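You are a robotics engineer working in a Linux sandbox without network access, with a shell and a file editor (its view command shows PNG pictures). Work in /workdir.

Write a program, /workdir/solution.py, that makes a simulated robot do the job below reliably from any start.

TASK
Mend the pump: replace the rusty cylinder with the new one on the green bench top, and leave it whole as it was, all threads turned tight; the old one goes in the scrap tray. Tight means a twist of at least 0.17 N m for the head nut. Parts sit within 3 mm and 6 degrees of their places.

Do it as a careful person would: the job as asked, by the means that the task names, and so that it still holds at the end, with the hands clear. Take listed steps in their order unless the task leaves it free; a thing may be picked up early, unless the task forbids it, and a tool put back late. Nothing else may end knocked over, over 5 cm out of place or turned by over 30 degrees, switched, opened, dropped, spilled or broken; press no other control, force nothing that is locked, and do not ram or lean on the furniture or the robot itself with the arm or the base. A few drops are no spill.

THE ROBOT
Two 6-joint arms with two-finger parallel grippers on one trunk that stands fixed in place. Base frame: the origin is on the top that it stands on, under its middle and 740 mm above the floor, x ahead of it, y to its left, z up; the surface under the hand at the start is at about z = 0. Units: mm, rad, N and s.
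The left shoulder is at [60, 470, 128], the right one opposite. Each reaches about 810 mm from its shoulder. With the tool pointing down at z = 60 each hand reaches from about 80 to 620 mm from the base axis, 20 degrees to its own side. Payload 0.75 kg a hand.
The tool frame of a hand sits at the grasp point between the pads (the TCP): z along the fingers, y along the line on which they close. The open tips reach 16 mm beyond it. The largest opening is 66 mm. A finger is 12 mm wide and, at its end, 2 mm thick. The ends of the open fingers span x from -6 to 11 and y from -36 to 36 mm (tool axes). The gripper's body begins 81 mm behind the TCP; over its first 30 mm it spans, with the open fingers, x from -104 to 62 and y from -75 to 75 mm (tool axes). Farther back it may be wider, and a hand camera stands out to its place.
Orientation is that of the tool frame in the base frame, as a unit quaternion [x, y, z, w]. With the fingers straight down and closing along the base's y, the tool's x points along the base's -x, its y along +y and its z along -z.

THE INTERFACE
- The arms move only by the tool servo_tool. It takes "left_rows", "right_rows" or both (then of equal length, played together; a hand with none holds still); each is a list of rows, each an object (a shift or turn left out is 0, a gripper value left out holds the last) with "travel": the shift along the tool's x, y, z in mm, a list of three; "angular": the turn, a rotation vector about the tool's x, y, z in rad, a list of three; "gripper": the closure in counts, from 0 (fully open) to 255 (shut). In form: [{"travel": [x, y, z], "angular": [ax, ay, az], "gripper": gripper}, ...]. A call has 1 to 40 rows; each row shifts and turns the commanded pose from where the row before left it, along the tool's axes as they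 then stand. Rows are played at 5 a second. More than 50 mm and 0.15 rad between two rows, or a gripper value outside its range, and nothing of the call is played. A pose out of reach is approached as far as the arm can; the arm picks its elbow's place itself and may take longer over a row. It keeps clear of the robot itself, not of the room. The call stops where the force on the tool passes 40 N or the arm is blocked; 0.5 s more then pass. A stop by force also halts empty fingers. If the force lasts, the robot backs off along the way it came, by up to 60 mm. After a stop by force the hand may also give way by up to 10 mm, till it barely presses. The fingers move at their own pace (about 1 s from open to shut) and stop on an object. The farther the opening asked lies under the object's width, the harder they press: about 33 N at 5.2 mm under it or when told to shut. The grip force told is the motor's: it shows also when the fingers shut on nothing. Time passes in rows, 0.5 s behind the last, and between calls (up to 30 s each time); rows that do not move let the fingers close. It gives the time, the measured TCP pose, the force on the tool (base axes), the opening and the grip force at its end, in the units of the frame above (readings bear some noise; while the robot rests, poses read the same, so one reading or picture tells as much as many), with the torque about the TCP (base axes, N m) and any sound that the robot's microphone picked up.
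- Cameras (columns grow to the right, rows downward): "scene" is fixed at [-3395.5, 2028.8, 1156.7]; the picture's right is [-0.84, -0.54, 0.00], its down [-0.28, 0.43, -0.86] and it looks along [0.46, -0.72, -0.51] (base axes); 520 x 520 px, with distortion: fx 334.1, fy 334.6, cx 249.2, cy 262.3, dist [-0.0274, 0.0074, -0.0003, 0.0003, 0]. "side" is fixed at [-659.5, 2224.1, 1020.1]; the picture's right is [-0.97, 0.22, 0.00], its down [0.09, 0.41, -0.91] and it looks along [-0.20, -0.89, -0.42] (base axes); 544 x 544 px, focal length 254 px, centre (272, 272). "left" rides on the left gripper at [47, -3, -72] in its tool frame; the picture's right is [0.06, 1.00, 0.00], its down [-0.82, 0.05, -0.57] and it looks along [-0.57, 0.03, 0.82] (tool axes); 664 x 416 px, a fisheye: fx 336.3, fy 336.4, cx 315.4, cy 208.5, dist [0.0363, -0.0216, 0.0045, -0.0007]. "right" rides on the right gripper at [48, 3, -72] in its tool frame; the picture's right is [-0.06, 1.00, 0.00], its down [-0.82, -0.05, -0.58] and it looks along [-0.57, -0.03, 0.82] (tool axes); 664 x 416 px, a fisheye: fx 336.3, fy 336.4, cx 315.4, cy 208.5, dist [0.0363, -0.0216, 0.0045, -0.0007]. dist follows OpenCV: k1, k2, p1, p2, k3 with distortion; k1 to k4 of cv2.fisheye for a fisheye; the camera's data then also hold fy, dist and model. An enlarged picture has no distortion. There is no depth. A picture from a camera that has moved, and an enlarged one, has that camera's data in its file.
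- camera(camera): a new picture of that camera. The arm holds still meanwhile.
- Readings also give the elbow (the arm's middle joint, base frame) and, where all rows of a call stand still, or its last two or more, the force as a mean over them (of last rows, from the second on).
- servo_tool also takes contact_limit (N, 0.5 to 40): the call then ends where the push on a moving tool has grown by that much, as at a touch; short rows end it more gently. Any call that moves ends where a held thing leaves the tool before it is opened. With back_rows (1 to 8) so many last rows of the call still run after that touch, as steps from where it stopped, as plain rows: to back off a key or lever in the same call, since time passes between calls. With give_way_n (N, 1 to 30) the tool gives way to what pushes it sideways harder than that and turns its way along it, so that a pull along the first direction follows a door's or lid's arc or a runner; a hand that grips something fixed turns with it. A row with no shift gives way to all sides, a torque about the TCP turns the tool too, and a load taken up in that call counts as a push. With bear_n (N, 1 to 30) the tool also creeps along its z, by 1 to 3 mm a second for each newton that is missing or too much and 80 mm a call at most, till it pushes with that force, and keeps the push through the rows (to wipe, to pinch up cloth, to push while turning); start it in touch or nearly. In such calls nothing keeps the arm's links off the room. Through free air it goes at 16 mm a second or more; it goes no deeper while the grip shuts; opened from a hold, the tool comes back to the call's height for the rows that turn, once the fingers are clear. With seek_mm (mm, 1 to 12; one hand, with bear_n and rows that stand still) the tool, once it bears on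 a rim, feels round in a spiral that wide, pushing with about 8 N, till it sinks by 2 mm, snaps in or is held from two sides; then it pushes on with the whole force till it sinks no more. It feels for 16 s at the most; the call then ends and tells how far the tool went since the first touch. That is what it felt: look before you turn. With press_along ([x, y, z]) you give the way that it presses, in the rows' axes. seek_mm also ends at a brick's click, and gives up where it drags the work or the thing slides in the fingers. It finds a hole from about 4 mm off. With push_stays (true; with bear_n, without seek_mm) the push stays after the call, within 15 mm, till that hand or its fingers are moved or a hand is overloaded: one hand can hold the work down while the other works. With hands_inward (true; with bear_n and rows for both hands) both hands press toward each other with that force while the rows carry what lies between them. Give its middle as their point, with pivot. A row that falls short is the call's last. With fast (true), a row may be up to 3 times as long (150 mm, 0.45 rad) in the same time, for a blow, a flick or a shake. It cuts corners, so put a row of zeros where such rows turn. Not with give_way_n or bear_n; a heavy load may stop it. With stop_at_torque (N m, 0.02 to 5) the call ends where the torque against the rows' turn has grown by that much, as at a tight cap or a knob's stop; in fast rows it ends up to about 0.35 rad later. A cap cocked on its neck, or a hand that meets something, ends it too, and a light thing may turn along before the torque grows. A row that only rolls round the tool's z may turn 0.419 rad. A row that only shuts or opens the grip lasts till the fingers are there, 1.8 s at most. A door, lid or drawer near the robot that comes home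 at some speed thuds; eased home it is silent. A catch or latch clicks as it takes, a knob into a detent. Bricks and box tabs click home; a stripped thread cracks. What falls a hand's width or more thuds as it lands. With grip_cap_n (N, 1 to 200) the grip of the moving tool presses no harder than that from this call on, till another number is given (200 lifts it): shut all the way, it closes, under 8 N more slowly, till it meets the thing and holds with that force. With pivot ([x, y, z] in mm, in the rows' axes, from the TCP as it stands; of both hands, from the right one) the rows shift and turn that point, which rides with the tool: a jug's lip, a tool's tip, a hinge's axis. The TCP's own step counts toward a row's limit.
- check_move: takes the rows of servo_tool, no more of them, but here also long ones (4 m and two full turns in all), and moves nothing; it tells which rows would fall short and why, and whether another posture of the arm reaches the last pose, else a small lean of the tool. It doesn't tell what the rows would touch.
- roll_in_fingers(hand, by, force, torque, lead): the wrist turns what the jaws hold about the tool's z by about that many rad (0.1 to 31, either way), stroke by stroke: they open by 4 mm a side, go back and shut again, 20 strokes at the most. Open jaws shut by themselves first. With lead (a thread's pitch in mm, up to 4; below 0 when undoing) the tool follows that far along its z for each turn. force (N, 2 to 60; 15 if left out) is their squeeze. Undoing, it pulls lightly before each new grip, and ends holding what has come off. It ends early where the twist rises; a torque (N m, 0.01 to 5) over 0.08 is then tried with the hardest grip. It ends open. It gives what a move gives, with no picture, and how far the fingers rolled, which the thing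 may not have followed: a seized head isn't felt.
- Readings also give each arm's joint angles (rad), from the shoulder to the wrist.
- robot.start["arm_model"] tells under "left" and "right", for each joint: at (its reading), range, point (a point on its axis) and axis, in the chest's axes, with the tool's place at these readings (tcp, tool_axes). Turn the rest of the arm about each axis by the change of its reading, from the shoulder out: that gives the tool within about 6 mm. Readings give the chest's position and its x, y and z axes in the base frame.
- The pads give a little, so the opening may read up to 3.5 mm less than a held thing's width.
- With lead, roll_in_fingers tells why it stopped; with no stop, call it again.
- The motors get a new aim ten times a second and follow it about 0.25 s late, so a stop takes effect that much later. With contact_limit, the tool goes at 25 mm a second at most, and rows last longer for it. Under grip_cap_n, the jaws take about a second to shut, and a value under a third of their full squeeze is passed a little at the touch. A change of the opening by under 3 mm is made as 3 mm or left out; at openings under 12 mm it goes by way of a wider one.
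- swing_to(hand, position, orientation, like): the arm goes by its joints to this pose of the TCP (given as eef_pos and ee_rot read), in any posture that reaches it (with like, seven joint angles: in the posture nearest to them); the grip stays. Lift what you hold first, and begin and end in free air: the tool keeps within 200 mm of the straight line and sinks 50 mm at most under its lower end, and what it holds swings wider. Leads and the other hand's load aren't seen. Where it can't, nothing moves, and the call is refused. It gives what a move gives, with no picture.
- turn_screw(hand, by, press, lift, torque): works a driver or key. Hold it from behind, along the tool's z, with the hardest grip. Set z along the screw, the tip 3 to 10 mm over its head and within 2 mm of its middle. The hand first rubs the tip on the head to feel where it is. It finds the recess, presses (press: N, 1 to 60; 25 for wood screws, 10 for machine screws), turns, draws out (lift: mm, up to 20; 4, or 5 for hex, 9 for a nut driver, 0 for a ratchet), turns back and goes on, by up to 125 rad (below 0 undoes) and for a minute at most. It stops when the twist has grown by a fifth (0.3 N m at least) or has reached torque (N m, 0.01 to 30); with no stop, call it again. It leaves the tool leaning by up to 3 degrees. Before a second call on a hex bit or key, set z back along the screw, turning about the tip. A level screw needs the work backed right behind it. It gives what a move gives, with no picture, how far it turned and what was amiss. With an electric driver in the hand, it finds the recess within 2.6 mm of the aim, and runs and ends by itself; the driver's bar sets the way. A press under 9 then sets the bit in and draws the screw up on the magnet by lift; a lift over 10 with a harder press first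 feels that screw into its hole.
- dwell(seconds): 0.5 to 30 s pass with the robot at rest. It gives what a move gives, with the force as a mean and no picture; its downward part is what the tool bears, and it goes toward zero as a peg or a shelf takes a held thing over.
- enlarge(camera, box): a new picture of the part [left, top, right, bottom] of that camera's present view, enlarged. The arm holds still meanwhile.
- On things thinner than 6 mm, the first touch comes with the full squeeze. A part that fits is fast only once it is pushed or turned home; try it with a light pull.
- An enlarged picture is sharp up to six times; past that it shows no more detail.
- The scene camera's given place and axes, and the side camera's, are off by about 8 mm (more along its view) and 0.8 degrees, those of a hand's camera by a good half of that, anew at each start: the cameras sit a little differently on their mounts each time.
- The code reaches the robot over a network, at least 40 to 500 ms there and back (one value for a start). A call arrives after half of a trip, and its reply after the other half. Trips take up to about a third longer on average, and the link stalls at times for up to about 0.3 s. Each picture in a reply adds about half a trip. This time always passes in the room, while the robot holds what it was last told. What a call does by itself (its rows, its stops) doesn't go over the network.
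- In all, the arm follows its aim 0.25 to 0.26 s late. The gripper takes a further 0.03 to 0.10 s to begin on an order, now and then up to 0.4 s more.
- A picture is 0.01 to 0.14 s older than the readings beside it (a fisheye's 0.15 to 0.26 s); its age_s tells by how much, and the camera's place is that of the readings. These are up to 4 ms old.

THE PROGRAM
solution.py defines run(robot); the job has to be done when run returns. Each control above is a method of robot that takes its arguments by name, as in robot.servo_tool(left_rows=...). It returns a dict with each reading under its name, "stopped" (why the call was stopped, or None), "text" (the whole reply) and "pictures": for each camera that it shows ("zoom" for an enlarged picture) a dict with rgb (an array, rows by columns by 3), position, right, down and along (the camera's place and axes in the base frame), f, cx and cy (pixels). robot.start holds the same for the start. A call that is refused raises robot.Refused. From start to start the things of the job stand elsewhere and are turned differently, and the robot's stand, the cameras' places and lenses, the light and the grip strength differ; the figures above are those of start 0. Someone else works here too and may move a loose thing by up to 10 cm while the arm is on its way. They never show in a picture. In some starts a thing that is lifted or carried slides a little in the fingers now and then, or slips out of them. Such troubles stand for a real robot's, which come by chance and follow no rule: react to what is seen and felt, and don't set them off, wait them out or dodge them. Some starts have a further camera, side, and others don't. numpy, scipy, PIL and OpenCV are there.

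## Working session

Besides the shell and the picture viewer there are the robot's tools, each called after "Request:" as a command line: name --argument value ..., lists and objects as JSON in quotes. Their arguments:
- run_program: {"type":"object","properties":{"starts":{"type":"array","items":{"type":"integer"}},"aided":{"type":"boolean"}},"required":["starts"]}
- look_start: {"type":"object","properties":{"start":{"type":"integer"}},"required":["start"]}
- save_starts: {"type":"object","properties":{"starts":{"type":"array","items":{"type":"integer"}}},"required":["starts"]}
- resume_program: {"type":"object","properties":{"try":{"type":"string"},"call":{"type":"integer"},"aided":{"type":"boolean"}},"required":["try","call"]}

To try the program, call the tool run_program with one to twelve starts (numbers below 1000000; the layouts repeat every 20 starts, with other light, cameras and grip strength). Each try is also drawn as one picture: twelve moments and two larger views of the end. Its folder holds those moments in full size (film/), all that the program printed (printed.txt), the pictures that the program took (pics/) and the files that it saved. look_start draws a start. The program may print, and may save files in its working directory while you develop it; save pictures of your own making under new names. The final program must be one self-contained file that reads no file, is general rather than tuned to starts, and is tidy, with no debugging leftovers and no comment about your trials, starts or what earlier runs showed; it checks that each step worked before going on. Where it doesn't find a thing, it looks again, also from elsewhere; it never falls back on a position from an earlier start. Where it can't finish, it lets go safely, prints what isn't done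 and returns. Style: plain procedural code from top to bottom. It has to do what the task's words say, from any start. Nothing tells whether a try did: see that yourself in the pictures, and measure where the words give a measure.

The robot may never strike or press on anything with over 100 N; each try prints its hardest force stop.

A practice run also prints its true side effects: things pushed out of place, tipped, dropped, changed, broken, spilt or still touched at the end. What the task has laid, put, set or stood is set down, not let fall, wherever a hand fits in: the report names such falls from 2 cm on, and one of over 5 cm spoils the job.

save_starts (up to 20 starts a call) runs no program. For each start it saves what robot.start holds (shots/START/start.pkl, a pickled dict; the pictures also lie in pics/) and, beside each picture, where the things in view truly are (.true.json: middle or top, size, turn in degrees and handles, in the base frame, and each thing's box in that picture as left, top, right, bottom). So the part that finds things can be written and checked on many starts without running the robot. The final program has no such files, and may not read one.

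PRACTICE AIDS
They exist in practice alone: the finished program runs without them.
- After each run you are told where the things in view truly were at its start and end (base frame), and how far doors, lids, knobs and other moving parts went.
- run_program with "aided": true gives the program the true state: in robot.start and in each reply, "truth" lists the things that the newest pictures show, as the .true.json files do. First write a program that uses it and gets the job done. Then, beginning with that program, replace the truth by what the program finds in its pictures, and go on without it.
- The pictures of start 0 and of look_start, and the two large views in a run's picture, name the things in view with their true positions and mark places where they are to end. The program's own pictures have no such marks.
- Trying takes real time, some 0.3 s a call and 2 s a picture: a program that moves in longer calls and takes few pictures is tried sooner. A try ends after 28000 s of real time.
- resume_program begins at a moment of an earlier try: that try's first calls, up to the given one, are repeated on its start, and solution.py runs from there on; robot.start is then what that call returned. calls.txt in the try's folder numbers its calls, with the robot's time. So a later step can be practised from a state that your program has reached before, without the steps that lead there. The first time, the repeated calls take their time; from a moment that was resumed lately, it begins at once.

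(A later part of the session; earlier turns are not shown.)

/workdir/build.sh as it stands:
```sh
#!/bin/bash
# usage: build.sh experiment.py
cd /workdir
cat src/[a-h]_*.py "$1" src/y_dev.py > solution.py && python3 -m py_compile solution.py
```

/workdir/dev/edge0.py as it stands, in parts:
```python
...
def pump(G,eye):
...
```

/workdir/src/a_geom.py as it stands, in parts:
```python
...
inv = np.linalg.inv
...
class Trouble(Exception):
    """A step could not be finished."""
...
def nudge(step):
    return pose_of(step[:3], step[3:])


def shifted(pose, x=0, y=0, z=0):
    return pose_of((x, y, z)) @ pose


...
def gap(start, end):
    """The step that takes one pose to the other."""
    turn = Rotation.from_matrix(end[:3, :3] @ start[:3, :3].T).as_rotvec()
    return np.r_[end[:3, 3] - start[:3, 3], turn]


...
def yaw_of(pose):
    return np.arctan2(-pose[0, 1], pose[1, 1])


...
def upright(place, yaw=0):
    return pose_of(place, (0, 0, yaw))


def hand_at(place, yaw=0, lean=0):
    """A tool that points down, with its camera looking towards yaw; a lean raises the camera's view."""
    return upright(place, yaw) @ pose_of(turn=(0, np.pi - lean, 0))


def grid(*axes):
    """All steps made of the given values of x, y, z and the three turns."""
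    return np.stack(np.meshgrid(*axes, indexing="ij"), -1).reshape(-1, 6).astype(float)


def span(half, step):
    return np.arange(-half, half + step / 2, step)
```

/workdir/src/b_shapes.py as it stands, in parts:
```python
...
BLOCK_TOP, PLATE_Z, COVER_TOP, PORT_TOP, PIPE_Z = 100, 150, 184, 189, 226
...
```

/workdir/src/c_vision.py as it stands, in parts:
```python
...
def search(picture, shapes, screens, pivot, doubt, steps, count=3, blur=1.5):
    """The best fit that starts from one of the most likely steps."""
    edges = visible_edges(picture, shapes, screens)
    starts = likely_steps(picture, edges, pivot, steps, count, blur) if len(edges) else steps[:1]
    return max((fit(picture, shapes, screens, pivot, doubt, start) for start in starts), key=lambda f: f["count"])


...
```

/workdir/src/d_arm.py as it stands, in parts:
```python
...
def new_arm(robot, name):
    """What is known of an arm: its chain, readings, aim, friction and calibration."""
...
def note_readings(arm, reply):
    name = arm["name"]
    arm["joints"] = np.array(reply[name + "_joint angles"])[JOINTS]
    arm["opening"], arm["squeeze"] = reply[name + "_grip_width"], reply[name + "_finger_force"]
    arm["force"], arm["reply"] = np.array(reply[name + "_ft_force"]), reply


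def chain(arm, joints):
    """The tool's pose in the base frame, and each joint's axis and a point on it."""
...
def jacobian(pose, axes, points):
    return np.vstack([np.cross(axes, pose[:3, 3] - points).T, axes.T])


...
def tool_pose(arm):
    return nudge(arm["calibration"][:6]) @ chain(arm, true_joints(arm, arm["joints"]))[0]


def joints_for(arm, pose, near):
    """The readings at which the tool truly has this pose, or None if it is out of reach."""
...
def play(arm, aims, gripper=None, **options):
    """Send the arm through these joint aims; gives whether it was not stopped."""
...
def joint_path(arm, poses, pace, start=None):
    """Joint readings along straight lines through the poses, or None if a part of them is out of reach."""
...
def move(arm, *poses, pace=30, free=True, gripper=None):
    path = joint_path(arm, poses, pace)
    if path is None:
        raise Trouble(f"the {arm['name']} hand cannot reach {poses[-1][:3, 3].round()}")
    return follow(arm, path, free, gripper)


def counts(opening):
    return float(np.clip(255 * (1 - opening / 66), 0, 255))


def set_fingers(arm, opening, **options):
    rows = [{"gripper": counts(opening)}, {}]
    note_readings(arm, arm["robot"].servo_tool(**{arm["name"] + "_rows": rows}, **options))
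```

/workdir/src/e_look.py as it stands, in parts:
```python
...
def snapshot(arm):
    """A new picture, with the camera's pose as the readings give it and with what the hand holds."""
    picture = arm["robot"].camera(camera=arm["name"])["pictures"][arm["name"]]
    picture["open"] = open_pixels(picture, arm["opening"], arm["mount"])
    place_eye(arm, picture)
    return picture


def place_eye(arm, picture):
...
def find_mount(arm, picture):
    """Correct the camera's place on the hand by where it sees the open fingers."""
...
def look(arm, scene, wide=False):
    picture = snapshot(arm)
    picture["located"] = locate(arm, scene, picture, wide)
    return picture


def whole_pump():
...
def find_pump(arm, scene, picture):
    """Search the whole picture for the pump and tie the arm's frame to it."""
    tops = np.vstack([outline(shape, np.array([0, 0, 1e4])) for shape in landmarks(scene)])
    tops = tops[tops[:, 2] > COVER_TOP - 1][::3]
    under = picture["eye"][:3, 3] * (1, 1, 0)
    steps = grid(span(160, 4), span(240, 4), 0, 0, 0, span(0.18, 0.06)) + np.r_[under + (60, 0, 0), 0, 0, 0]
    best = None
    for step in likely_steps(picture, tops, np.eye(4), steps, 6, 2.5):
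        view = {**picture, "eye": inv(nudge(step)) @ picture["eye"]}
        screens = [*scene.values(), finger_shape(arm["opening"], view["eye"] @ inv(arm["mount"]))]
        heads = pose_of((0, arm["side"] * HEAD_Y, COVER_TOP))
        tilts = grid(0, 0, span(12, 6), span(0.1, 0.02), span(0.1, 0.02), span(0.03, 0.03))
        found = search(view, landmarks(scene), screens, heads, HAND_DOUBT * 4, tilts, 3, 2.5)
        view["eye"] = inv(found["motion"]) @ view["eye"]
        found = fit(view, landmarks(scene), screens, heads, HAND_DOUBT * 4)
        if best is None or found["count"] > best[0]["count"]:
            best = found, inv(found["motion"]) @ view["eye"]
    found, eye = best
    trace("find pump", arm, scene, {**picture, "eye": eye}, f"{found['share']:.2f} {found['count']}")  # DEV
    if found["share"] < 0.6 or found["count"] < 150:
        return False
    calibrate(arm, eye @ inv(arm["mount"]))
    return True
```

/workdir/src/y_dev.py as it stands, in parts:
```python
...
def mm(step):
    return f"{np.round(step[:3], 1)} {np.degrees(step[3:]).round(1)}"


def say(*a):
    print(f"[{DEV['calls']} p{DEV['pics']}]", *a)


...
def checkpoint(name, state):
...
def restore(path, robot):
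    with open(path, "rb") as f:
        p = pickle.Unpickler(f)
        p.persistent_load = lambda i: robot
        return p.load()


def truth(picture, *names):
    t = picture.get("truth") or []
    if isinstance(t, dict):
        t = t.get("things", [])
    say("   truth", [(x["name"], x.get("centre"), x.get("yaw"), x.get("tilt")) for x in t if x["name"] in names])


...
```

View /workdir/v/a.png

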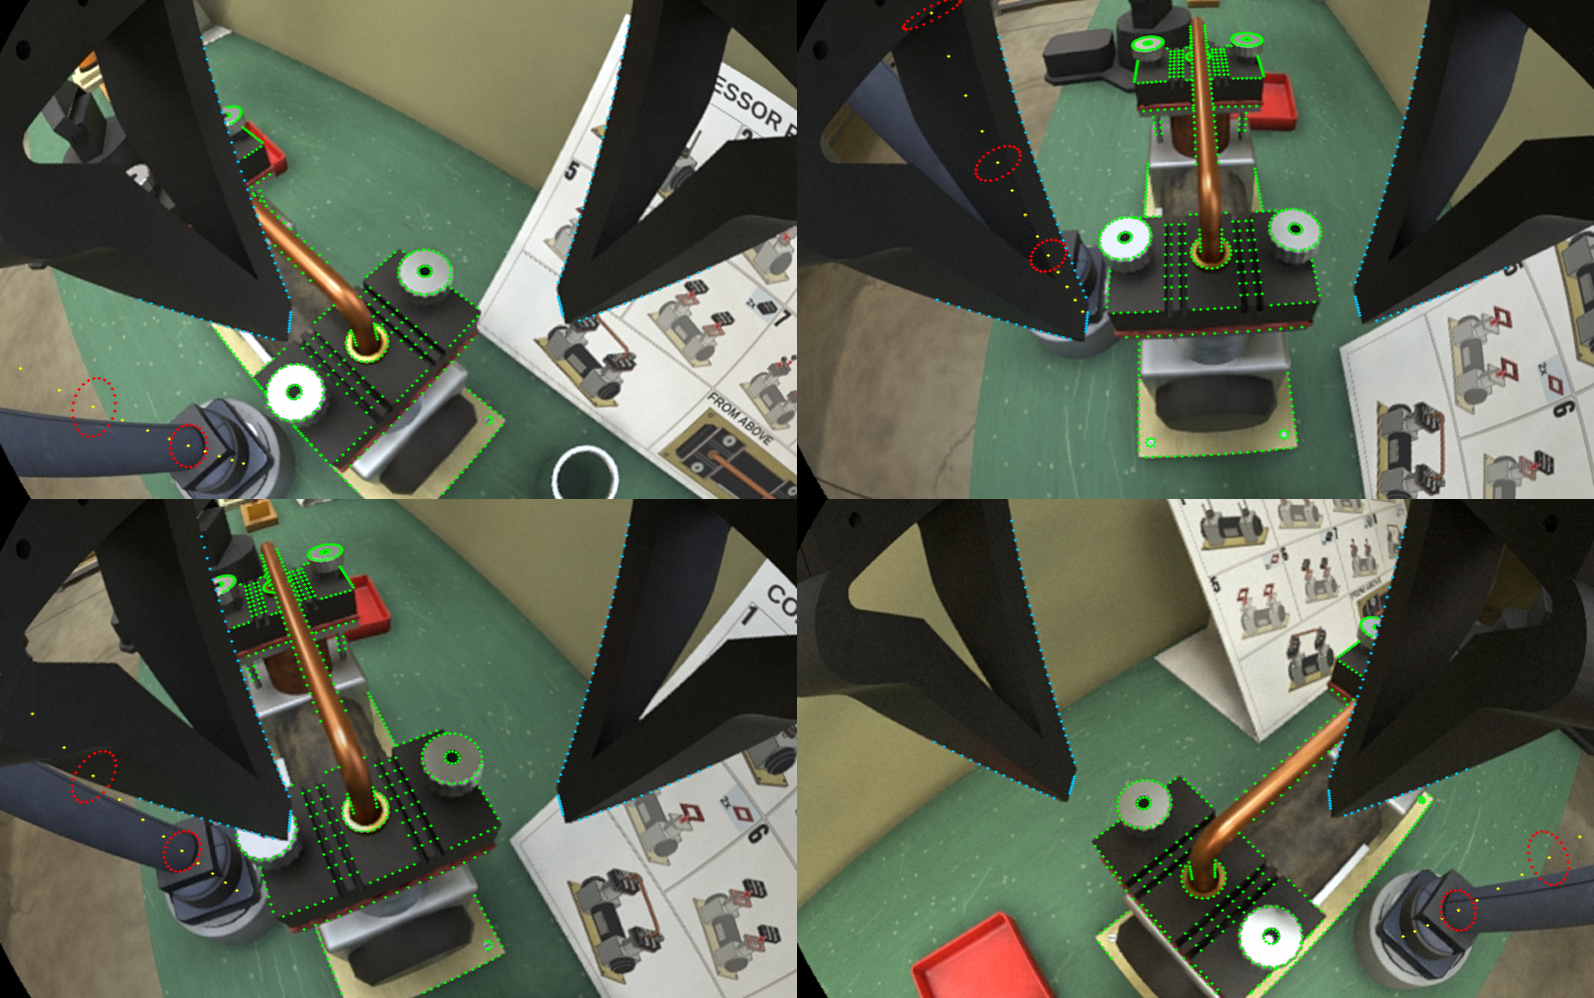

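```bash
cd /workdir; python3 - <<'E'
s=open('src/e_look.py').read()
s=s.replace('''    under = picture["eye"][:3, 3] * (1, 1, 0)
    steps = grid(span(160, 4), span(240, 4), 0, 0, 0, span(0.18, 0.06)) + np.r_[under + (60, 0, 0), 0, 0, 0]
''','''    steps = grid(span(140, 4) + 190, span(200, 4), 0, 0, 0, span(0.18, 0.06))
''')
open('src/e_look.py','w').write(s)
E
cat > src/f_survey.py <<'E'
# ---------------------------------------------------------------- finding the work

def from_base(arm, pose):
    return nudge(arm["calibration"][:6]) @ pose


def stand_by(arm):
    """Take the hand up and out to its own side."""
    here = tool_pose(arm)
    above = hand_at((*here[:2, 3], max(here[2, 3], 310)), yaw_of(here))
    way = [above] if joint_path(arm, [above], 45) else []
    move(arm, *way, from_base(arm, hand_at((260, arm["side"] * 380, 330), -arm["side"] * 0.6)), pace=45)


def survey(arm, scene):
    """Learn where the camera sits on the hand, and where the hand is against the pump."""
    side = arm["side"]
    mounted = find_mount(arm, arm["robot"].start["pictures"][arm["name"]])
    for x, y, yaw in ((150, 190, 1.57), (170, 130, 1.2), (220, 200, 1.57), (130, 90, 0)):
        move(arm, hand_at((x, side * y, 325), -side * yaw), pace=45)
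        picture = snapshot(arm)
        mounted = mounted or find_mount(arm, picture)
        place_eye(arm, picture)
        if mounted and find_pump(arm, scene, picture):
            break
    else:
        raise Trouble(f"the {arm['name']} hand does not find the pump")
    pictures = []
    for x, y, z, yaw in ((0, 170, 290, 1.57), (-10, 130, 290, 0.8), (-25, 110, 300, 0)):
        move(arm, hand_at((x, side * y, z), -side * yaw), pace=45)
        pictures.append(look(arm, scene, wide=True))
    return pictures


E
cat > dev/e2.py <<'E'

def wrench(arm):
    r = arm["reply"]; n = arm["name"]
    w = np.r_[r[n + "_ft_force"], np.array(r[n + "_ft_torque"]) * 1000]
    tau = jacobian(*chain(arm, arm["joints"])).T @ w / 1000
    return f"F {w[:3]} tau {tau.round(2)} slack {((arm['aim'] - arm['joints']) * 1000).round(1)}"


def main(robot):
    scene = whole_pump()
    left, right = arms = [new_arm(robot, n) for n in ("left", "right")]
    for arm in arms:
        stand_by(arm)
    for arm in arms:
        survey(arm, scene)
        stand_by(arm)
    move(left, from_base(left, hand_at((180, 190, 330), -1.57, 0.9)))
    for yaw in (0, 1.57):
        move(right, from_base(right, hand_at((180, -100, 300), yaw)))
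        look(left, scene)
    move(left, hand_at((0, 220, 280), -1.57, 0.3))
    move(right, hand_at((0, 0, 275), 1.57, 0.25))
    look(right, scene)
    move(right, hand_at((0, 0, PIPE_Z + 6), 1.57, 0.25), pace=10, gripper=counts(35))
    look(right, scene)
    move(right, hand_at((0, 0, PIPE_Z + 6), 1.57, 0.25), pace=10)
    look(left, scene)
    set_fingers(right, 0)
    say(right["opening"], right["squeeze"], tool_pose(right)[:3, 3], wrench(right))
    look(right, scene)
    look(left, scene)
    at = tool_pose(right)
    for k in range(1, 16):
        play(right, [joints_for(right, shifted(at, z=4 * k), right["joints"])] * 2)
        say(k * 4, mm(gap(at, tool_pose(right))), right["opening"], wrench(right))
        if tool_pose(right)[2, 3] > at[2, 3] + 25:
            break
        if k % 3 == 0:
            truth(look(left, scene), "copper pipe")
    look(right, scene)
    truth(look(left, scene), "copper pipe")
    robot.camera(camera="scene")
E
./build.sh dev/e2.py
```

```text
(no output)
```

Request:
run_program --starts '[1]' --aided true

```text
start 1: the program ran to its end; ended at 69 s after 45 calls; force stops 0; side effects: pump pipe is still touched; picture: runs/006_start1/film.png
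truly, at the start (base frame, mm): cylinder middle [179.0, -219.0, 25.0], turned 48.0 degrees; valve plate middle [125.0, 125.0, 154.0], turned -90.0 degrees; head gasket middle [125.0, 125.0, 160.0], turned -90.0 degrees; head cover middle [125.0, 125.0, 176.0], turned -90.0 degrees; head cover middle [125.0, -65.0, 175.0], turned -90.0 degrees; head nut middle [164.0, 125.0, 194.0], turned -90.0 degrees; rusty cylinder middle [125.0, 125.0, 125.0], turned -90.0 degrees; pump scrap top [213.0, 317.0, 4.0], turned -95.0 degrees; leaflet middle [339.0, -265.0, 133.0], turned -90.0 degrees; scrap tray middle [213.0, 317.0, 13.0], turned -95.0 degrees
truly, at the end (base frame, mm): cylinder middle [179.0, -219.0, 25.0], turned 48.0 degrees; valve plate middle [125.0, 125.0, 154.0], turned -90.0 degrees; head gasket middle [125.0, 125.0, 160.0], turned -90.0 degrees; head cover middle [125.0, 125.0, 176.0], turned -90.0 degrees; cylinder middle [125.0, -65.0, 125.0], turned -90.0 degrees; valve plate middle [125.0, -65.0, 154.0], turned -90.0 degrees; head gasket middle [125.0, -65.0, 160.0], turned -90.0 degrees; head cover middle [125.0, -65.0, 175.0], turned -90.0 degrees; copper pipe middle [124.0, 28.0, 231.0], turned -90.0 degrees; head nut middle [86.0, 125.0, 194.0], turned -90.0 degrees; head nut middle [164.0, 125.0, 194.0], turned -90.0 degrees; head nut middle [86.0, -65.0, 194.0], turned -90.0 degrees; head nut middle [164.0, -65.0, 194.0], turned -90.0 degrees; rusty cylinder middle [125.0, 125.0, 125.0], turned -90.0 degrees; pump scrap top [213.0, 317.0, 4.0], turned -95.0 degrees; scrap tray middle [213.0, 317.0, 13.0], turned -95.0 degrees
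[4 p1]    find pump left 0.81 489
[6 p2]    locate left 0.85 549 [-0.5  0.2 -0.3] [-0.   0.1 -0.1]
[8 p3]    locate left 0.83 331 [0.1 0.4 0.1] [-0.1  0.1 -0.1]
[10 p4]    locate left 0.78 432 [ 0.1 -0.4  0. ] [-0.1 -0.1  0.1]
[13 p5]    find pump right 0.84 542
[15 p6]    locate right 0.87 556 [-4.3 -2.2 -0.3] [0.1 0.1 0.1]
[17 p7]    locate right 0.82 331 [-0.1  0.   1. ] [ 0.3  0.1 -0.1]
[19 p8]    locate right 0.78 434 [ 0.4  0.3 -0.3] [ 0.  -0.1 -0.1]
[23 p9]    locate left 0.78 233 [-1.   0.3  4. ] [ 0.9 -0.4 -0.2]
[25 p10]    locate left 0.83 247 [-0.5 -0.3 -0.3] [0.  0.1 0.1]
[28 p11]    locate right 0.83 260 [-0.9  0.2 -0.5] [-0.5  0.1  0.2]
[30 p12]    locate right 0.83 206 [ 0.  -0.3  1.4] [-0.2 -0.  -0.1]
[32 p13]    locate left 0.75 486 [-0.3  0.2 -2.3] [-0.4  0.1 -0.1]
[33 p13] 8.9 32.7 [ -0.91   0.67 231.72] F [-0.2  2.8 -0.1] tau [ 0.3   0.41 -0.32  0.06 -0.45 -0.02] slack [-0.9 -1.2  1.1 -1.2 -0.1 -1.1]
[34 p14]    locate right 0.80 94 [ 0.8  0.3 -0.3] [-0.5  0.1 -0.2]
[35 p15]    locate left 0.78 506 [ 0.  -0.   0.1] [ 0.  0. -0.]
[36 p15] 4 [ 0.9 -0.9  0.1] [-0.2  0.  -0.1] 8.9 F [-0.7 -4.7 -6. ] tau [-0.    2.28  2.57 -0.04  0.94  0.01] slack [  2.    2.2 -15.8  -0.1   9.7   0.6]
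[37 p15] 8 [-0.2 -1.   4.4] [-0.1  0.   0. ] 8.9 F [-1.  -7.4 -7.7] tau [ 0.04  2.81  3.53 -0.07  1.53 -0.07] slack [ -0.    4.7 -19.2  -0.1  12.6   1.2]
[38 p15] 12 [-0.2 -1.3  9.8] [0. 0. 0.] 8.9 F [-0.9 -7.7 -8.2] tau [-0.08  3.02  3.74 -0.04  1.65 -0.  ] slack [ -0.    7.6 -19.2  -0.2  12.    0.8]
[39 p16]    locate left 0.81 523 [-0.2 -0.2  0. ] [ 0. -0. -0.]
[39 p16]    truth [('copper pipe', [125.0, 29.0, 214.0], -90.0, 1)]
[40 p16] 16 [-0.3 -1.3 16.9] [ 0.4 -0.1  0.1] 8.9 F [-1.5 -9.9 -7.5] tau [ 0.07  2.38  3.8  -0.01  2.08 -0.02] slack [ -0.1  10.9 -14.9  -0.3  10.7   1.5]
[41 p16] 20 [-0.4 -2.3 21.2] [ 0.3 -0.1  0.1] 8.9 F [ -1.1 -11.   -8.2] tau [-0.21  2.54  4.12 -0.14  2.3  -0.01] slack [ -0.1  14.5 -19.3  -0.4  10.8   2.2]
[42 p16] 24 [-0.5 -2.5 27.1] [ 0.6 -0.1  0.1] 8.9 F [ -1.4 -11.5  -8.8] tau [-0.13  2.68  4.31 -0.08  2.42  0.02] slack [ -0.1  18.6 -20.4  -0.4  13.3   2.9]
[43 p17]    locate right 0.67 77 [-4.9 -2.  -1.4] [ 1.3 -1.  -0.3]
[44 p18]    locate left 0.77 499 [-0.1  0.2  0.1] [-0. -0. -0.]
[44 p18]    truth [('copper pipe', [124.0, 28.0, 231.0], -90.0, 1)]
```

```bash
cd /workdir; python3 dev/view.py 006 a.png 3 0.85 9:raw 10:raw 11 12 13 14 15:raw 17 18:raw
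```

```text
(no output)
```

View /workdir/v/a.png

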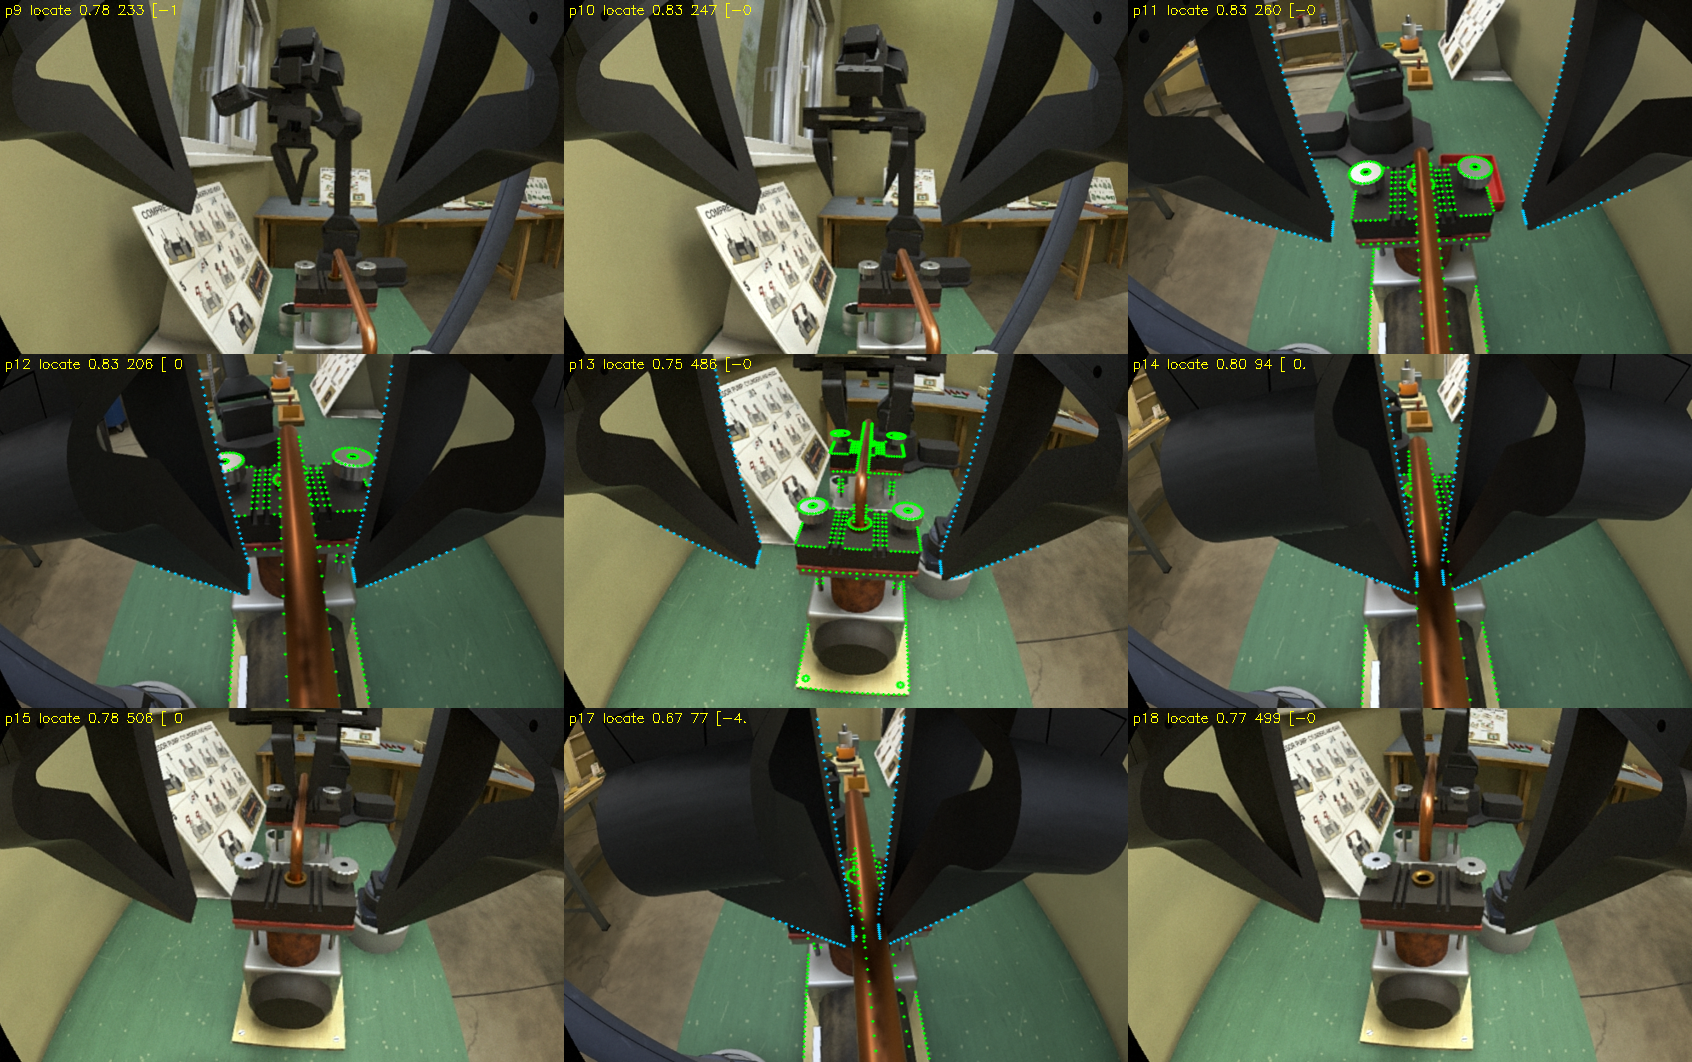

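```bash
cd /workdir; cat > dev/common.py <<'E'

def slack(arm):
    return f"F {arm['force']} slack {((arm['aim'] - arm['joints']) * 1000).round(1)} fr {(arm['friction'] * 1000).round(1)} open {arm['opening']} {arm['squeeze']}"


def test(arm, *poses, **k):
    move(arm, *poses, **k)
    say("moved", arm["name"], mm(gap(poses[-1], tool_pose(arm))), slack(arm))


def unsettle(arm):
    arm["aim doubt"] = np.maximum(arm["aim doubt"], 0.01)


def where(arm):
    t = tool_pose(arm)
    return f"{t[:3, 3].round(1)} yaw {np.degrees(yaw_of(t)):.1f} z {t[:3, 2].round(3) * 57.3}"

E
cat > dev/e3.py <<'E'
def main(robot):
    scene = whole_pump()
    left, right = arms = [new_arm(robot, n) for n in ("left", "right")]
    for arm in arms:
        stand_by(arm)
    for arm in arms:
        survey(arm, scene)
        stand_by(arm)
    move(left, hand_at((0, 220, 280), -1.57, 0.3))
    move(right, hand_at((0, 0, 275), 1.57, 0.25))
    look(right, scene)
    move(right, hand_at((0, 0, PIPE_Z + 6), 1.57, 0.25), pace=10, gripper=counts(35))
    look(right, scene)
    test(right, hand_at((0, 0, PIPE_Z + 6), 1.57, 0.25), pace=10)
    set_fingers(right, 0)
    pipe = scene.pop("pipe"); pipe["fixed"] = False
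    right["load"], right["grip"] = pipe, inv(tool_pose(right)) @ pipe["pose"]
    to = lambda place, yaw: upright(place, yaw) @ inv(right["grip"])
    unsettle(right)
    test(right, to((0, 0, PIPE_Z + 42), 0), pace=8)
    truth(look(left, scene), "copper pipe")
    test(right, to((0, -60, PIPE_Z + 42), 0), to((0, -95, PIPE_Z + 42), -np.pi / 2), pace=20)
    test(right, to((0, -95, 220), -np.pi / 2), pace=10)
    look(right, scene)
    truth(look(left, scene), "copper pipe")
    test(right, to((0, -95, 208), -np.pi / 2), pace=3, free=False)
    truth(look(left, scene), "copper pipe")
    set_fingers(right, 35)
    right["load"] = None
    unsettle(right)
    pipe["pose"] = upright((0, -95, 209), -np.pi / 2); scene["pipe"] = pipe
    look(right, scene)
    test(right, shifted(tool_pose(right), z=50))
    truth(look(right, scene), "copper pipe")
    stand_by(right)
    move(left, hand_at((39, 95, 250), -1.57), gripper=counts(45))
    look(left, scene)
    test(left, hand_at((39, 95, 210), -1.57), pace=10)
    look(left, scene)
    test(left, hand_at((39, 95, 207), -1.57), pace=10)
    checkpoint("a", (scene, left, right))
    scene["nut", 1, 1]["fixed"] = False
    say(where(left))
    for k in range(3):
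        r = robot.roll_in_fingers(hand="left", by=-6.28, lead=-1, force=30)
        note_readings(left, r)
        say(where(left), slack(left))
        truth(look(left, scene), "head nut")
E
cat dev/common.py dev/e3.py > dev/cur.py; ./build.sh dev/cur.py
```

```text
(no output)
```

Request:
run_program --starts '[1]' --aided true

```text
start 1: the program ran to its end; ended at 232 s after 51 calls; force stops 0; side effects: none; picture: runs/007_start1/film.png
truly, at the start (base frame, mm): cylinder middle [179.0, -219.0, 25.0], turned 48.0 degrees; valve plate middle [125.0, 125.0, 154.0], turned -90.0 degrees; head gasket middle [125.0, 125.0, 160.0], turned -90.0 degrees; head cover middle [125.0, 125.0, 176.0], turned -90.0 degrees; head cover middle [125.0, -65.0, 175.0], turned -90.0 degrees; head nut middle [164.0, 125.0, 194.0], turned -90.0 degrees; rusty cylinder middle [125.0, 125.0, 125.0], turned -90.0 degrees; pump scrap top [213.0, 317.0, 4.0], turned -95.0 degrees; leaflet middle [339.0, -265.0, 133.0], turned -90.0 degrees; scrap tray middle [213.0, 317.0, 13.0], turned -95.0 degrees
truly, at the end (base frame, mm): cylinder middle [179.0, -219.0, 25.0], turned 48.0 degrees; valve plate middle [125.0, 125.0, 154.0], turned -90.0 degrees; head gasket middle [125.0, 125.0, 160.0], turned -90.0 degrees; head cover middle [125.0, 125.0, 176.0], turned -90.0 degrees; cylinder middle [125.0, -65.0, 125.0], turned -90.0 degrees; valve plate middle [125.0, -65.0, 154.0], turned -90.0 degrees; head gasket middle [125.0, -65.0, 160.0], turned -90.0 degrees; head cover middle [125.0, -65.0, 175.0], turned -90.0 degrees; copper pipe middle [124.0, -64.0, 189.0], turned -180.0 degrees; head nut middle [86.0, 125.0, 194.0], turned -90.0 degrees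; head nut middle [164.0, 125.0, 197.0], turned -101.0 degrees; head nut middle [86.0, -65.0, 194.0], turned -90.0 degrees; head nut middle [164.0, -65.0, 194.0], turned -90.0 degrees; rusty cylinder middle [125.0, 125.0, 125.0], turned -90.0 degrees; pump scrap top [213.0, 317.0, 4.0], turned -95.0 degrees; scrap tray middle [213.0, 317.0, 13.0], turned -95.0 degrees
 p15]    locate right 0.86 125 [ 0.2  0.1 -0.1] [0.  0.1 0. ]
[38 p15] moved right [-0.8 -1.7  0. ] [ 0.  -0.   0.1] F [-1.  -6.1 -6.2] slack [-2.   0.5 -0.3  0.2  0.1 -0. ] fr [ 2.7 17.7  6.9  2.7  3.9  3.6] open 35.1 0.1
[39 p16]    locate right 0.89 238 [-0.1  0.1 -0.3] [ 0.1 -0.3 -0.1]
[39 p16]    truth [('copper pipe', [124.0, -64.0, 189.0], -180.0, 0)]
[42 p17]    locate left 0.83 374 [ 0.1 -0.2  0. ] [0.1 0.  0. ]
[43 p17] moved left [-0.   0.1 -0.9] [ 0.3  0.  -0. ] F [-0.5 -1.3 -0.6] slack [ 0.  -1.2  0.   0.3 -0.5  0. ] fr [ 2.6 15.1  7.9  2.7  3.8  4.6] open 45.1 0.1
[44 p18]    locate left 0.79 277 [ 0.1 -0.4  0.4] [-0.2 -0.1 -0. ]
[45 p18] moved left [-0.2 -0.6  0.3] [-0.1  0.  -0. ] F [-0.5  2.2 -2.3] slack [-0.9 -1.1  1.3 -0.2 -0.2  0. ] fr [ 2.6 15.1  8.3  2.6  3.9  4.6] open 45.1 0.0
[45 p18] CHECKPOINT a
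[45 p18] [ 38.8  94.4 207.3] yaw -90.0 z [ -0.    -0.06 -57.3 ]
[46 p18]   ! roll_in_fingers None ['fingers rolled: -6.283', 'strokes: 5']
[46 p18] [ 39.2  94.5 208.3] yaw -2.8 z [  0.06  -0.06 -57.3 ] F [-1.  -0.6  0.4] slack [    0.1    -0.1     3.3    -0.2    -2.2 -1521. ] fr [ 2.6 15.1  8.3  2.6  3.9  4.6] open 35.9 0.0
[47 p19]    locate left 0.97 113 [-0.   0.5 -0.1] [-0.1 -0.1 -0.1]
[47 p19]    truth [('head nut', [86.0, 125.0, 194.0], -90.0, 0), ('head nut', [164.0, 125.0, 195.0], -91.0, 0), ('head nut', [86.0, -65.0, 194.0], -90.0, 0), ('head nut', [164.0, -65.0, 194.0], -90.0, 0)]
[48 p19]   ! roll_in_fingers None ['fingers rolled: -6.283', 'strokes: 3']
[48 p19] [ 38.5  95.2 209.7] yaw 4.5 z [ -0.06  -0.06 -57.3 ] F [-0.2 -2.1  1. ] slack [    0.1    -0.1     8.3    -3.2    -9.2 -1651. ] fr [ 2.6 15.1  8.3  2.6  3.9  4.6] open 57.4 0.0
[49 p20]    locate left 0.96 125 [-0.  -0.3  0.4] [-0.1 -0.   0.1]
[49 p20]    truth [('head nut', [86.0, 125.0, 194.0], -90.0, 0), ('head nut', [164.0, 125.0, 196.0], -94.0, 0), ('head nut', [86.0, -65.0, 194.0], -90.0, 0), ('head nut', [164.0, -65.0, 194.0], -90.0, 0)]
[50 p20]   ! roll_in_fingers None ['fingers rolled: -6.283', 'strokes: 3']
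[50 p20] [ 39.4  95.3 211.7] yaw 56.2 z [  0.23  -0.23 -57.3 ] F [ 0.3 -2.1  2.1] slack [    0.1     1.9    11.3     1.8   -12.2 -2551. ] fr [ 2.6 15.1  8.3  2.6  3.9  4.6] open 65.9 0.0
[51 p21]    locate left 0.80 156 [-0.1 -0.1 -0.3] [ 0.7 -0.2 -0.1]
[51 p21]    truth [('head nut', [86.0, 125.0, 194.0], -90.0, 0), ('head nut', [164.0, 125.0, 197.0], -101.0, 0), ('head nut', [86.0, -65.0, 194.0], -90.0, 0), ('head nut', [164.0, -65.0, 194.0], -90.0, 0)]
```

```bash
cd /workdir; sed -n '9,32p' runs/007_start1/printed.txt | cut -c1-220; tail -12 runs/007_start1/calls.txt | cut -c1-200;  python3 dev/view.py 007 a.png 3 0.85 11:raw 12 13:raw 14:raw 15 16 18 19 21
```

```text
[23 p9]    locate right 0.88 279 [0.  0.4 0.1] [-0.4  0.   0.1]
[25 p10]    locate right 0.83 204 [ 0.3 -0.5 -0.6] [-0.3 -0.  -0. ]
[26 p10] moved right [-0.2  0.7 -3.1] [-0.2  0.   0.1] F [0.3 4.8 0. ] slack [ 0.  -2.4 -1.8 -0.3  1.9  0.8] fr [ 2.7 17.3  6.7  2.8  4.1  3.9] open 35.1 0.0
[28 p10] moved right [ 1.2 -1.9  2.8] [ 0.2 -0.2 -0.1] F [1.1 3.8 2.1] slack [ 2.   0.6 -0.2  0.   0.   0. ] fr [ 2.7 17.5  6.8  2.8  4.1  3.9] open 8.1 33.0
[29 p11]    locate left 0.77 467 [-0.2  1.   0.4] [-0.1  0.   0. ]
[29 p11]    truth [('copper pipe', [125.0, 29.0, 248.0], -90.0, 1)]
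[30 p11] moved right [0.  0.1 0. ] [0.  0.  0.2] F [1.2 3.2 1.4] slack [ 0.   0.2 -0.1 -0.   0.2  0.3] fr [ 2.7 17.6  6.8  2.8  4.1  4. ] open 8.1 32.9
[31 p11] moved right [-0.2  0.5 -0.4] [ 0.2  0.1 -0.3] F [ 0.3  1.6 -2.3] slack [ 0.  -0.1 -0.  -0.3  0.6 -1.3] fr [ 2.7 17.6  6.8  2.7  3.9  3.6] open 8.1 32.8
[32 p12]    locate right 0.89 93 [-0.8 -0.2 -0.5] [0.1 0.1 0.1]
[33 p13]    locate left 0.78 473 [0.  0.2 0.1] [-0.1 -0.   0. ]
[33 p13]    truth [('copper pipe', [124.0, -65.0, 197.0], 180.0, 0)]
[34 p13] moved right [-0.6  0.3  2.9] [ 0.5  0.  -0.1] F [0.4 5.  4.4] slack [-0.8  5.   2.8 -0.9  0.4 -3.3] fr [ 2.7 17.6  6.8  2.7  3.9  3.6] open 8.1 32.9
[35 p14]    locate left 0.73 444 [0.1 0.7 0. ] [-0.2  0.  -0. ]
[35 p14]    truth [('copper pipe', [124.0, -64.0, 189.0], -180.0, 0)]
[37 p15]    locate right 0.86 125 [ 0.2  0.1 -0.1] [0.  0.1 0. ]
[38 p15] moved right [-0.8 -1.7  0. ] [ 0.  -0.   0.1] F [-1.  -6.1 -6.2] slack [-2.   0.5 -0.3  0.2  0.1 -0. ] fr [ 2.7 17.7  6.9  2.7  3.9  3.6] open 35.1 0.1
[39 p16]    locate right 0.89 238 [-0.1  0.1 -0.3] [ 0.1 -0.3 -0.1]
[39 p16]    truth [('copper pipe', [124.0, -64.0, 189.0], -180.0, 0)]
[42 p17]    locate left 0.83 374 [ 0.1 -0.2  0. ] [0.1 0.  0. ]
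[43 p17] moved left [-0.   0.1 -0.9] [ 0.3  0.  -0. ] F [-0.5 -1.3 -0.6] slack [ 0.  -1.2  0.   0.3 -0.5  0. ] fr [ 2.6 15.1  7.9  2.7  3.8  4.6] open 45.1 0.1
[44 p18]    locate left 0.79 277 [ 0.1 -0.4  0.4] [-0.2 -0.1 -0. ]
[45 p18] moved left [-0.2 -0.6  0.3] [-0.1  0.  -0. ] F [-0.5  2.2 -2.3] slack [-0.9 -1.1  1.3 -0.2 -0.2  0. ] fr [ 2.6 15.1  8.3  2.6  3.9  4.6] open 45.1 0.0
[45 p18] CHECKPOINT a
[45 p18] [ 38.8  94.4 207.3] yaw -90.0 z [ -0.    -0.06 -57.3 ]
40 72.3 s servo_tool
41 74.6 s servo_tool
42 74.7 s camera
43 76.9 s servo_tool
44 77.0 s camera
45 78.5 s servo_tool
46 123.5 s roll_in_fingers
47 123.6 s camera
48 164.9 s roll_in_fingers
49 165.0 s camera
50 231.9 s roll_in_fingers
51 232.1 s camera
```

View /workdir/v/a.png

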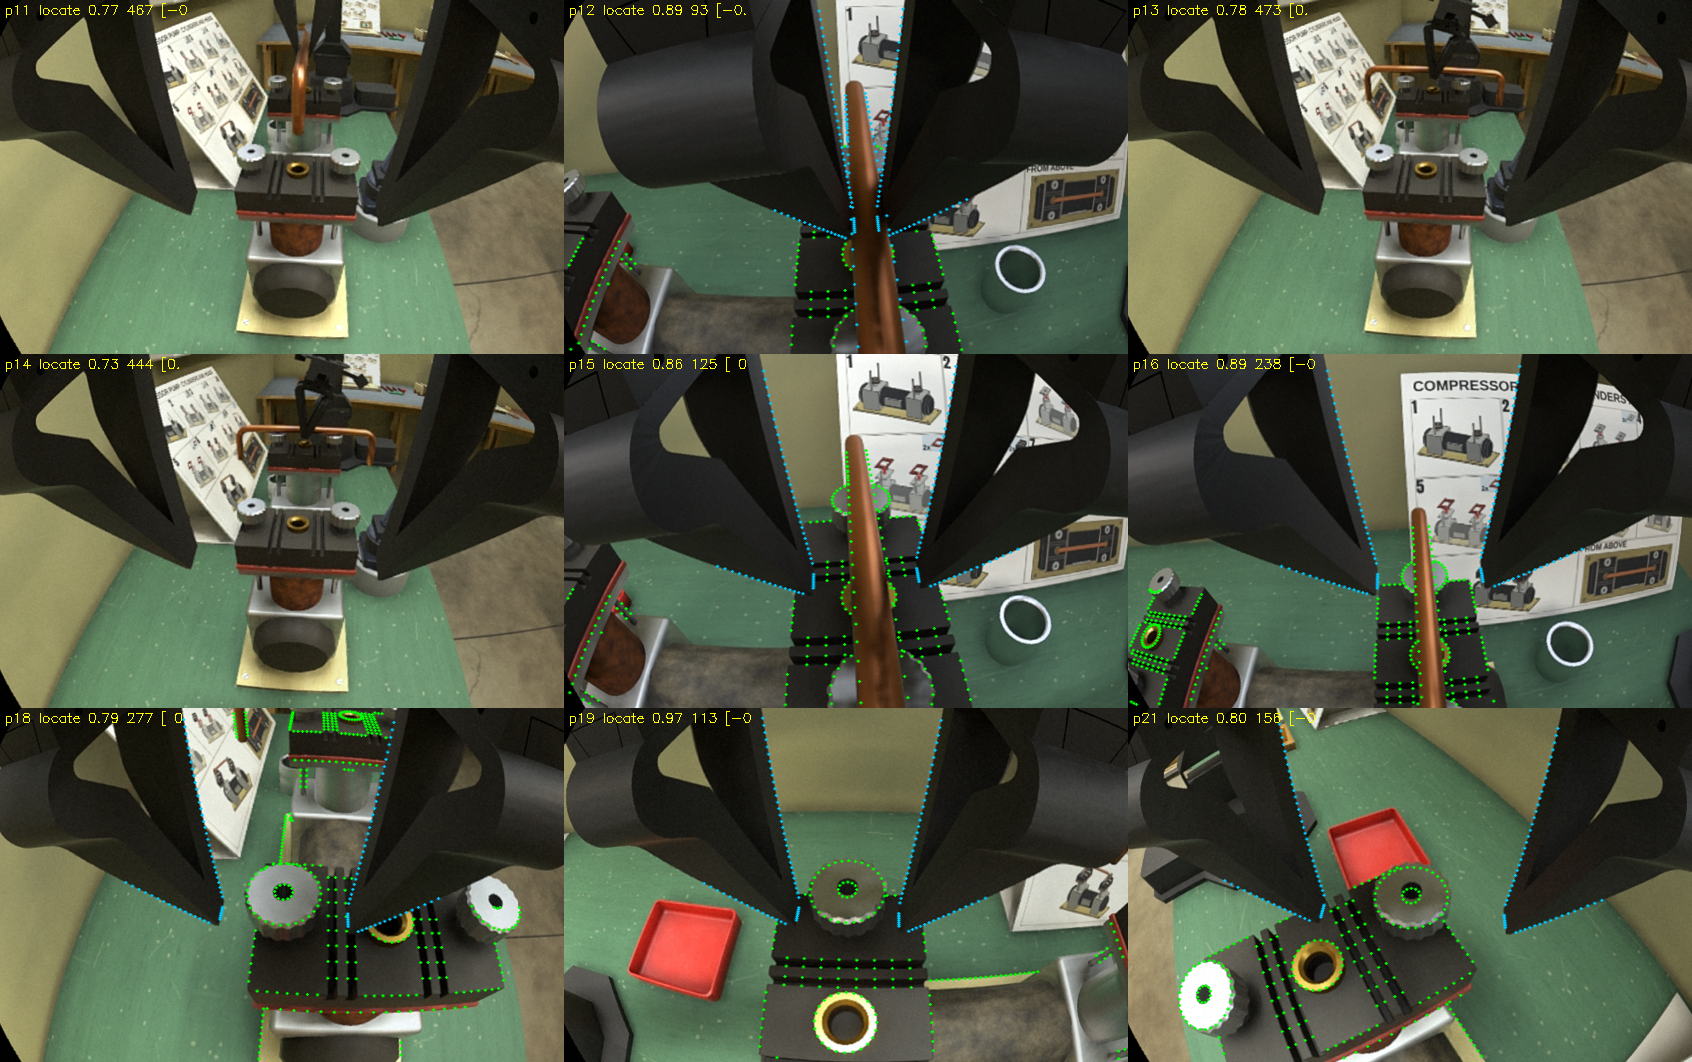

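```bash
cd /workdir; cat >> dev/common.py <<'E'

def roll(arm, angle, pace=0.41, **options):
    """Turn the last joint alone; a positive angle is anticlockwise seen from behind the tool."""
    count = int(abs(angle) / pace) + 1
    reply = arm["robot"].servo_tool(**{arm["name"] + "_rows": [{"angular": [0, 0, -angle / count]}] * count}, **options)
    note_readings(arm, reply)
    arm["aim"] = np.r_[arm["aim"][:5], arm["joints"][5] if reply["stopped"] else arm["aim"][5] + angle]
    return not reply["stopped"]


def twist(arm):
    return np.array(arm["reply"][arm["name"] + "_ft_torque"])[2]

E
cat > dev/e4.py <<'E'
def main(robot):
    scene, left, right = restore("/workdir/runs/007_start1/ck_a.pkl", robot)
    nut = scene["nut", 1, 1]
    nut["fixed"] = False
    say(where(left), left["joints"], left["range"])
    roll(left, -0.7)
    say(twist(left), slack(left))
    set_fingers(left, 0)
    say(where(left), twist(left), slack(left))
    for k in range(10):
        roll(left, 0.015 if k < 6 else 0.06)
        say(left["joints"][5].round(3), twist(left), slack(left))
    for k in range(24):
        roll(left, np.pi / 2 - yaw_of(tool_pose(left)) if k == 0 else 3.8)
        a = f"{where(left)} {twist(left)} {slack(left)}"
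        set_fingers(left, 33)
        roll(left, -3.8 + 0.7)
        p = look(left, scene)
        f = search(p, [nut], [*scene.values(), *p["hand"]], nut["pose"], [0.3, 0.3, 3, .003, .003, 1e-4], grid(0, 0, span(3, 0.5), 0, 0, 0))
        nut["pose"] = f["motion"] @ nut["pose"]
        say(k, a, "nut", nut["pose"][:3, 3], f["share"].round(2))
        truth(p, "head nut")
        if nut["pose"][2, 3] > 196.5 or (k > 8 and nut["pose"][2, 3] < last + 0.1):
            break
        last = nut["pose"][2, 3]
        move(left, hand_at((39, 95, nut["pose"][2, 3] + 23), -2.27))
        set_fingers(left, 0)
    checkpoint("b", (scene, left, right))
E
cat dev/common.py dev/e4.py > dev/cur.py; ./build.sh dev/cur.py
```

```text
(no output)
```

Request:
resume_program --try "runs/007_start1" --call 45 --aided true

```text
start 1: the program ran to its end; ended at 208 s after 82 calls; force stops 0; side effects: none; picture: runs/008_start1/film.png
truly, at the start (base frame, mm): cylinder middle [179.0, -219.0, 25.0], turned 48.0 degrees; valve plate middle [125.0, 125.0, 154.0], turned -90.0 degrees; head gasket middle [125.0, 125.0, 160.0], turned -90.0 degrees; head cover middle [125.0, 125.0, 176.0], turned -90.0 degrees; head cover middle [125.0, -65.0, 175.0], turned -90.0 degrees; head nut middle [164.0, 125.0, 194.0], turned -90.0 degrees; rusty cylinder middle [125.0, 125.0, 125.0], turned -90.0 degrees; pump scrap top [213.0, 317.0, 4.0], turned -95.0 degrees; leaflet middle [339.0, -265.0, 133.0], turned -90.0 degrees; scrap tray middle [213.0, 317.0, 13.0], turned -95.0 degrees
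truly, at the end (base frame, mm): cylinder middle [179.0, -219.0, 25.0], turned 48.0 degrees; valve plate middle [125.0, 125.0, 154.0], turned -90.0 degrees; head gasket middle [125.0, 125.0, 160.0], turned -90.0 degrees; head cover middle [125.0, 125.0, 176.0], turned -90.0 degrees; cylinder middle [125.0, -65.0, 125.0], turned -90.0 degrees; valve plate middle [125.0, -65.0, 154.0], turned -90.0 degrees; head gasket middle [125.0, -65.0, 160.0], turned -90.0 degrees; head cover middle [125.0, -65.0, 175.0], turned -90.0 degrees; copper pipe middle [124.0, -64.0, 189.0], turned -180.0 degrees; head nut middle [86.0, 125.0, 194.0], turned -90.0 degrees; head nut middle [164.0, 125.0, 200.0], turned -17.0 degrees; head nut middle [86.0, -65.0, 194.0], turned -90.0 degrees; head nut middle [164.0, -65.0, 194.0], turned -90.0 degrees; rusty cylinder middle [125.0, 125.0, 125.0], turned -90.0 degrees; pump scrap top [213.0, 317.0, 4.0], turned -95.0 degrees; scrap tray middle [213.0, 317.0, 13.0], turned -95.0 degrees
 -57.3 ] -0.04 F [-1.5  5.7  0. ] slack [ 1.  -0.8  2.3 -0.8 -5.7 17.7] fr [ 2.6 15.1  8.5  2.2  2.7  5. ] open 22.9 33.0 nut [ 39.4   93.62 186.33] 0.52
[52 p7]    truth [('head nut', [86.0, 125.0, 194.0], -90.0, 0), ('head nut', [164.0, 125.0, 198.0], -19.0, 0), ('head nut', [164.0, -65.0, 194.0], -90.0, 0)]
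[58 p8]    locate left 0.86 238 [0.3 0.  0.1] [ 0.  -0.  -0.1]
[58 p8] 7 [ 38.8  95.4 210.1] yaw 87.0 z [ -0.11   0.23 -57.3 ] -0.06 F [-1.1  4.6  0. ] slack [ 0.4  0.   2.7  0.4 -4.6 11.5] fr [ 2.6 15.1  8.5  2.6  3.2  4.8] open 22.9 32.6 nut [ 39.42  93.54 186.74] 0.52
[58 p8]    truth [('head nut', [86.0, 125.0, 194.0], -90.0, 0), ('head nut', [164.0, 125.0, 199.0], -164.0, 0), ('head nut', [164.0, -65.0, 194.0], -90.0, 0)]
[64 p9]    locate left 0.83 234 [ 0.1 -0.2  0.2] [-0.1 -0.1 -0.1]
[64 p9] 8 [ 39.1  95.2 210.5] yaw 86.7 z [ -0.06   0.23 -57.3 ] -0.02 F [-0.6  3.1  4.4] slack [ 0.6 -1.2  2.6 -1.6 -5.5 15.9] fr [ 2.6 15.1  9.   2.5  3.3  4.3] open 22.9 33.2 nut [ 39.36  93.52 187.42] 0.52
[64 p9]    truth [('head nut', [86.0, 125.0, 194.0], -90.0, 0), ('head nut', [164.0, 125.0, 199.0], 53.0, 0), ('head nut', [164.0, -65.0, 194.0], -90.0, 0)]
[70 p10]    locate left 0.82 230 [-0.2  0.3 -0.3] [ 0.1  0.1 -0.2]
[70 p10] 9 [ 39.3  94.6 211.3] yaw 87.2 z [  0.    0.  -57.3] -0.05 F [0.7 3.9 0.9] slack [ 0.7 -0.7  3.3  0.1 -0.5  9.7] fr [ 2.6 15.1  9.   2.5  2.6  4.3] open 22.9 33.0 nut [ 39.48  93.47 187.97] 0.55
[70 p10]    truth [('head nut', [86.0, 125.0, 194.0], -90.0, 0), ('head nut', [164.0, 125.0, 200.0], -90.0, 0), ('head nut', [164.0, -65.0, 194.0], -90.0, 0)]
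[76 p11]    locate left 0.83 228 [ 0.1 -0.1 -0. ] [-0.1  0.   0.3]
[76 p11] 10 [ 38.7  94.8 211. ] yaw 86.8 z [ -0.17   0.11 -57.3 ] -0.01 F [-1.8  5.4 -0.2] slack [ 0.  -1.5  1.7 -2.2 -1.8 15. ] fr [ 2.6 15.1  9.   2.5  2.5  4.1] open 22.9 33.5 nut [ 39.36  93.42 188.5 ] 0.5
[76 p11]    truth [('head nut', [86.0, 125.0, 194.0], -90.0, 0), ('head nut', [164.0, 125.0, 200.0], 126.0, 0), ('head nut', [164.0, -65.0, 194.0], -90.0, 0)]
[82 p12]    locate left 0.86 241 [-0.1  0.2 -0. ] [ 0.1 -0.   0. ]
[82 p12] 11 [ 39.2  94.8 211.2] yaw 87.3 z [ -0.06   0.11 -57.3 ] -0.03 F [-0.3  2.6 -1.1] slack [ 0.8 -1.3  0.6 -0.9 -0.3  7.8] fr [ 2.6 15.1  9.   2.8  2.4  3.8] open 22.9 32.8 nut [ 39.19  93.32 188.18] 0.59
[82 p12]    truth [('head nut', [86.0, 125.0, 194.0], -90.0, 0), ('head nut', [164.0, 125.0, 200.0], -17.0, 0), ('head nut', [164.0, -65.0, 194.0], -90.0, 0)]
[82 p12] CHECKPOINT b
```

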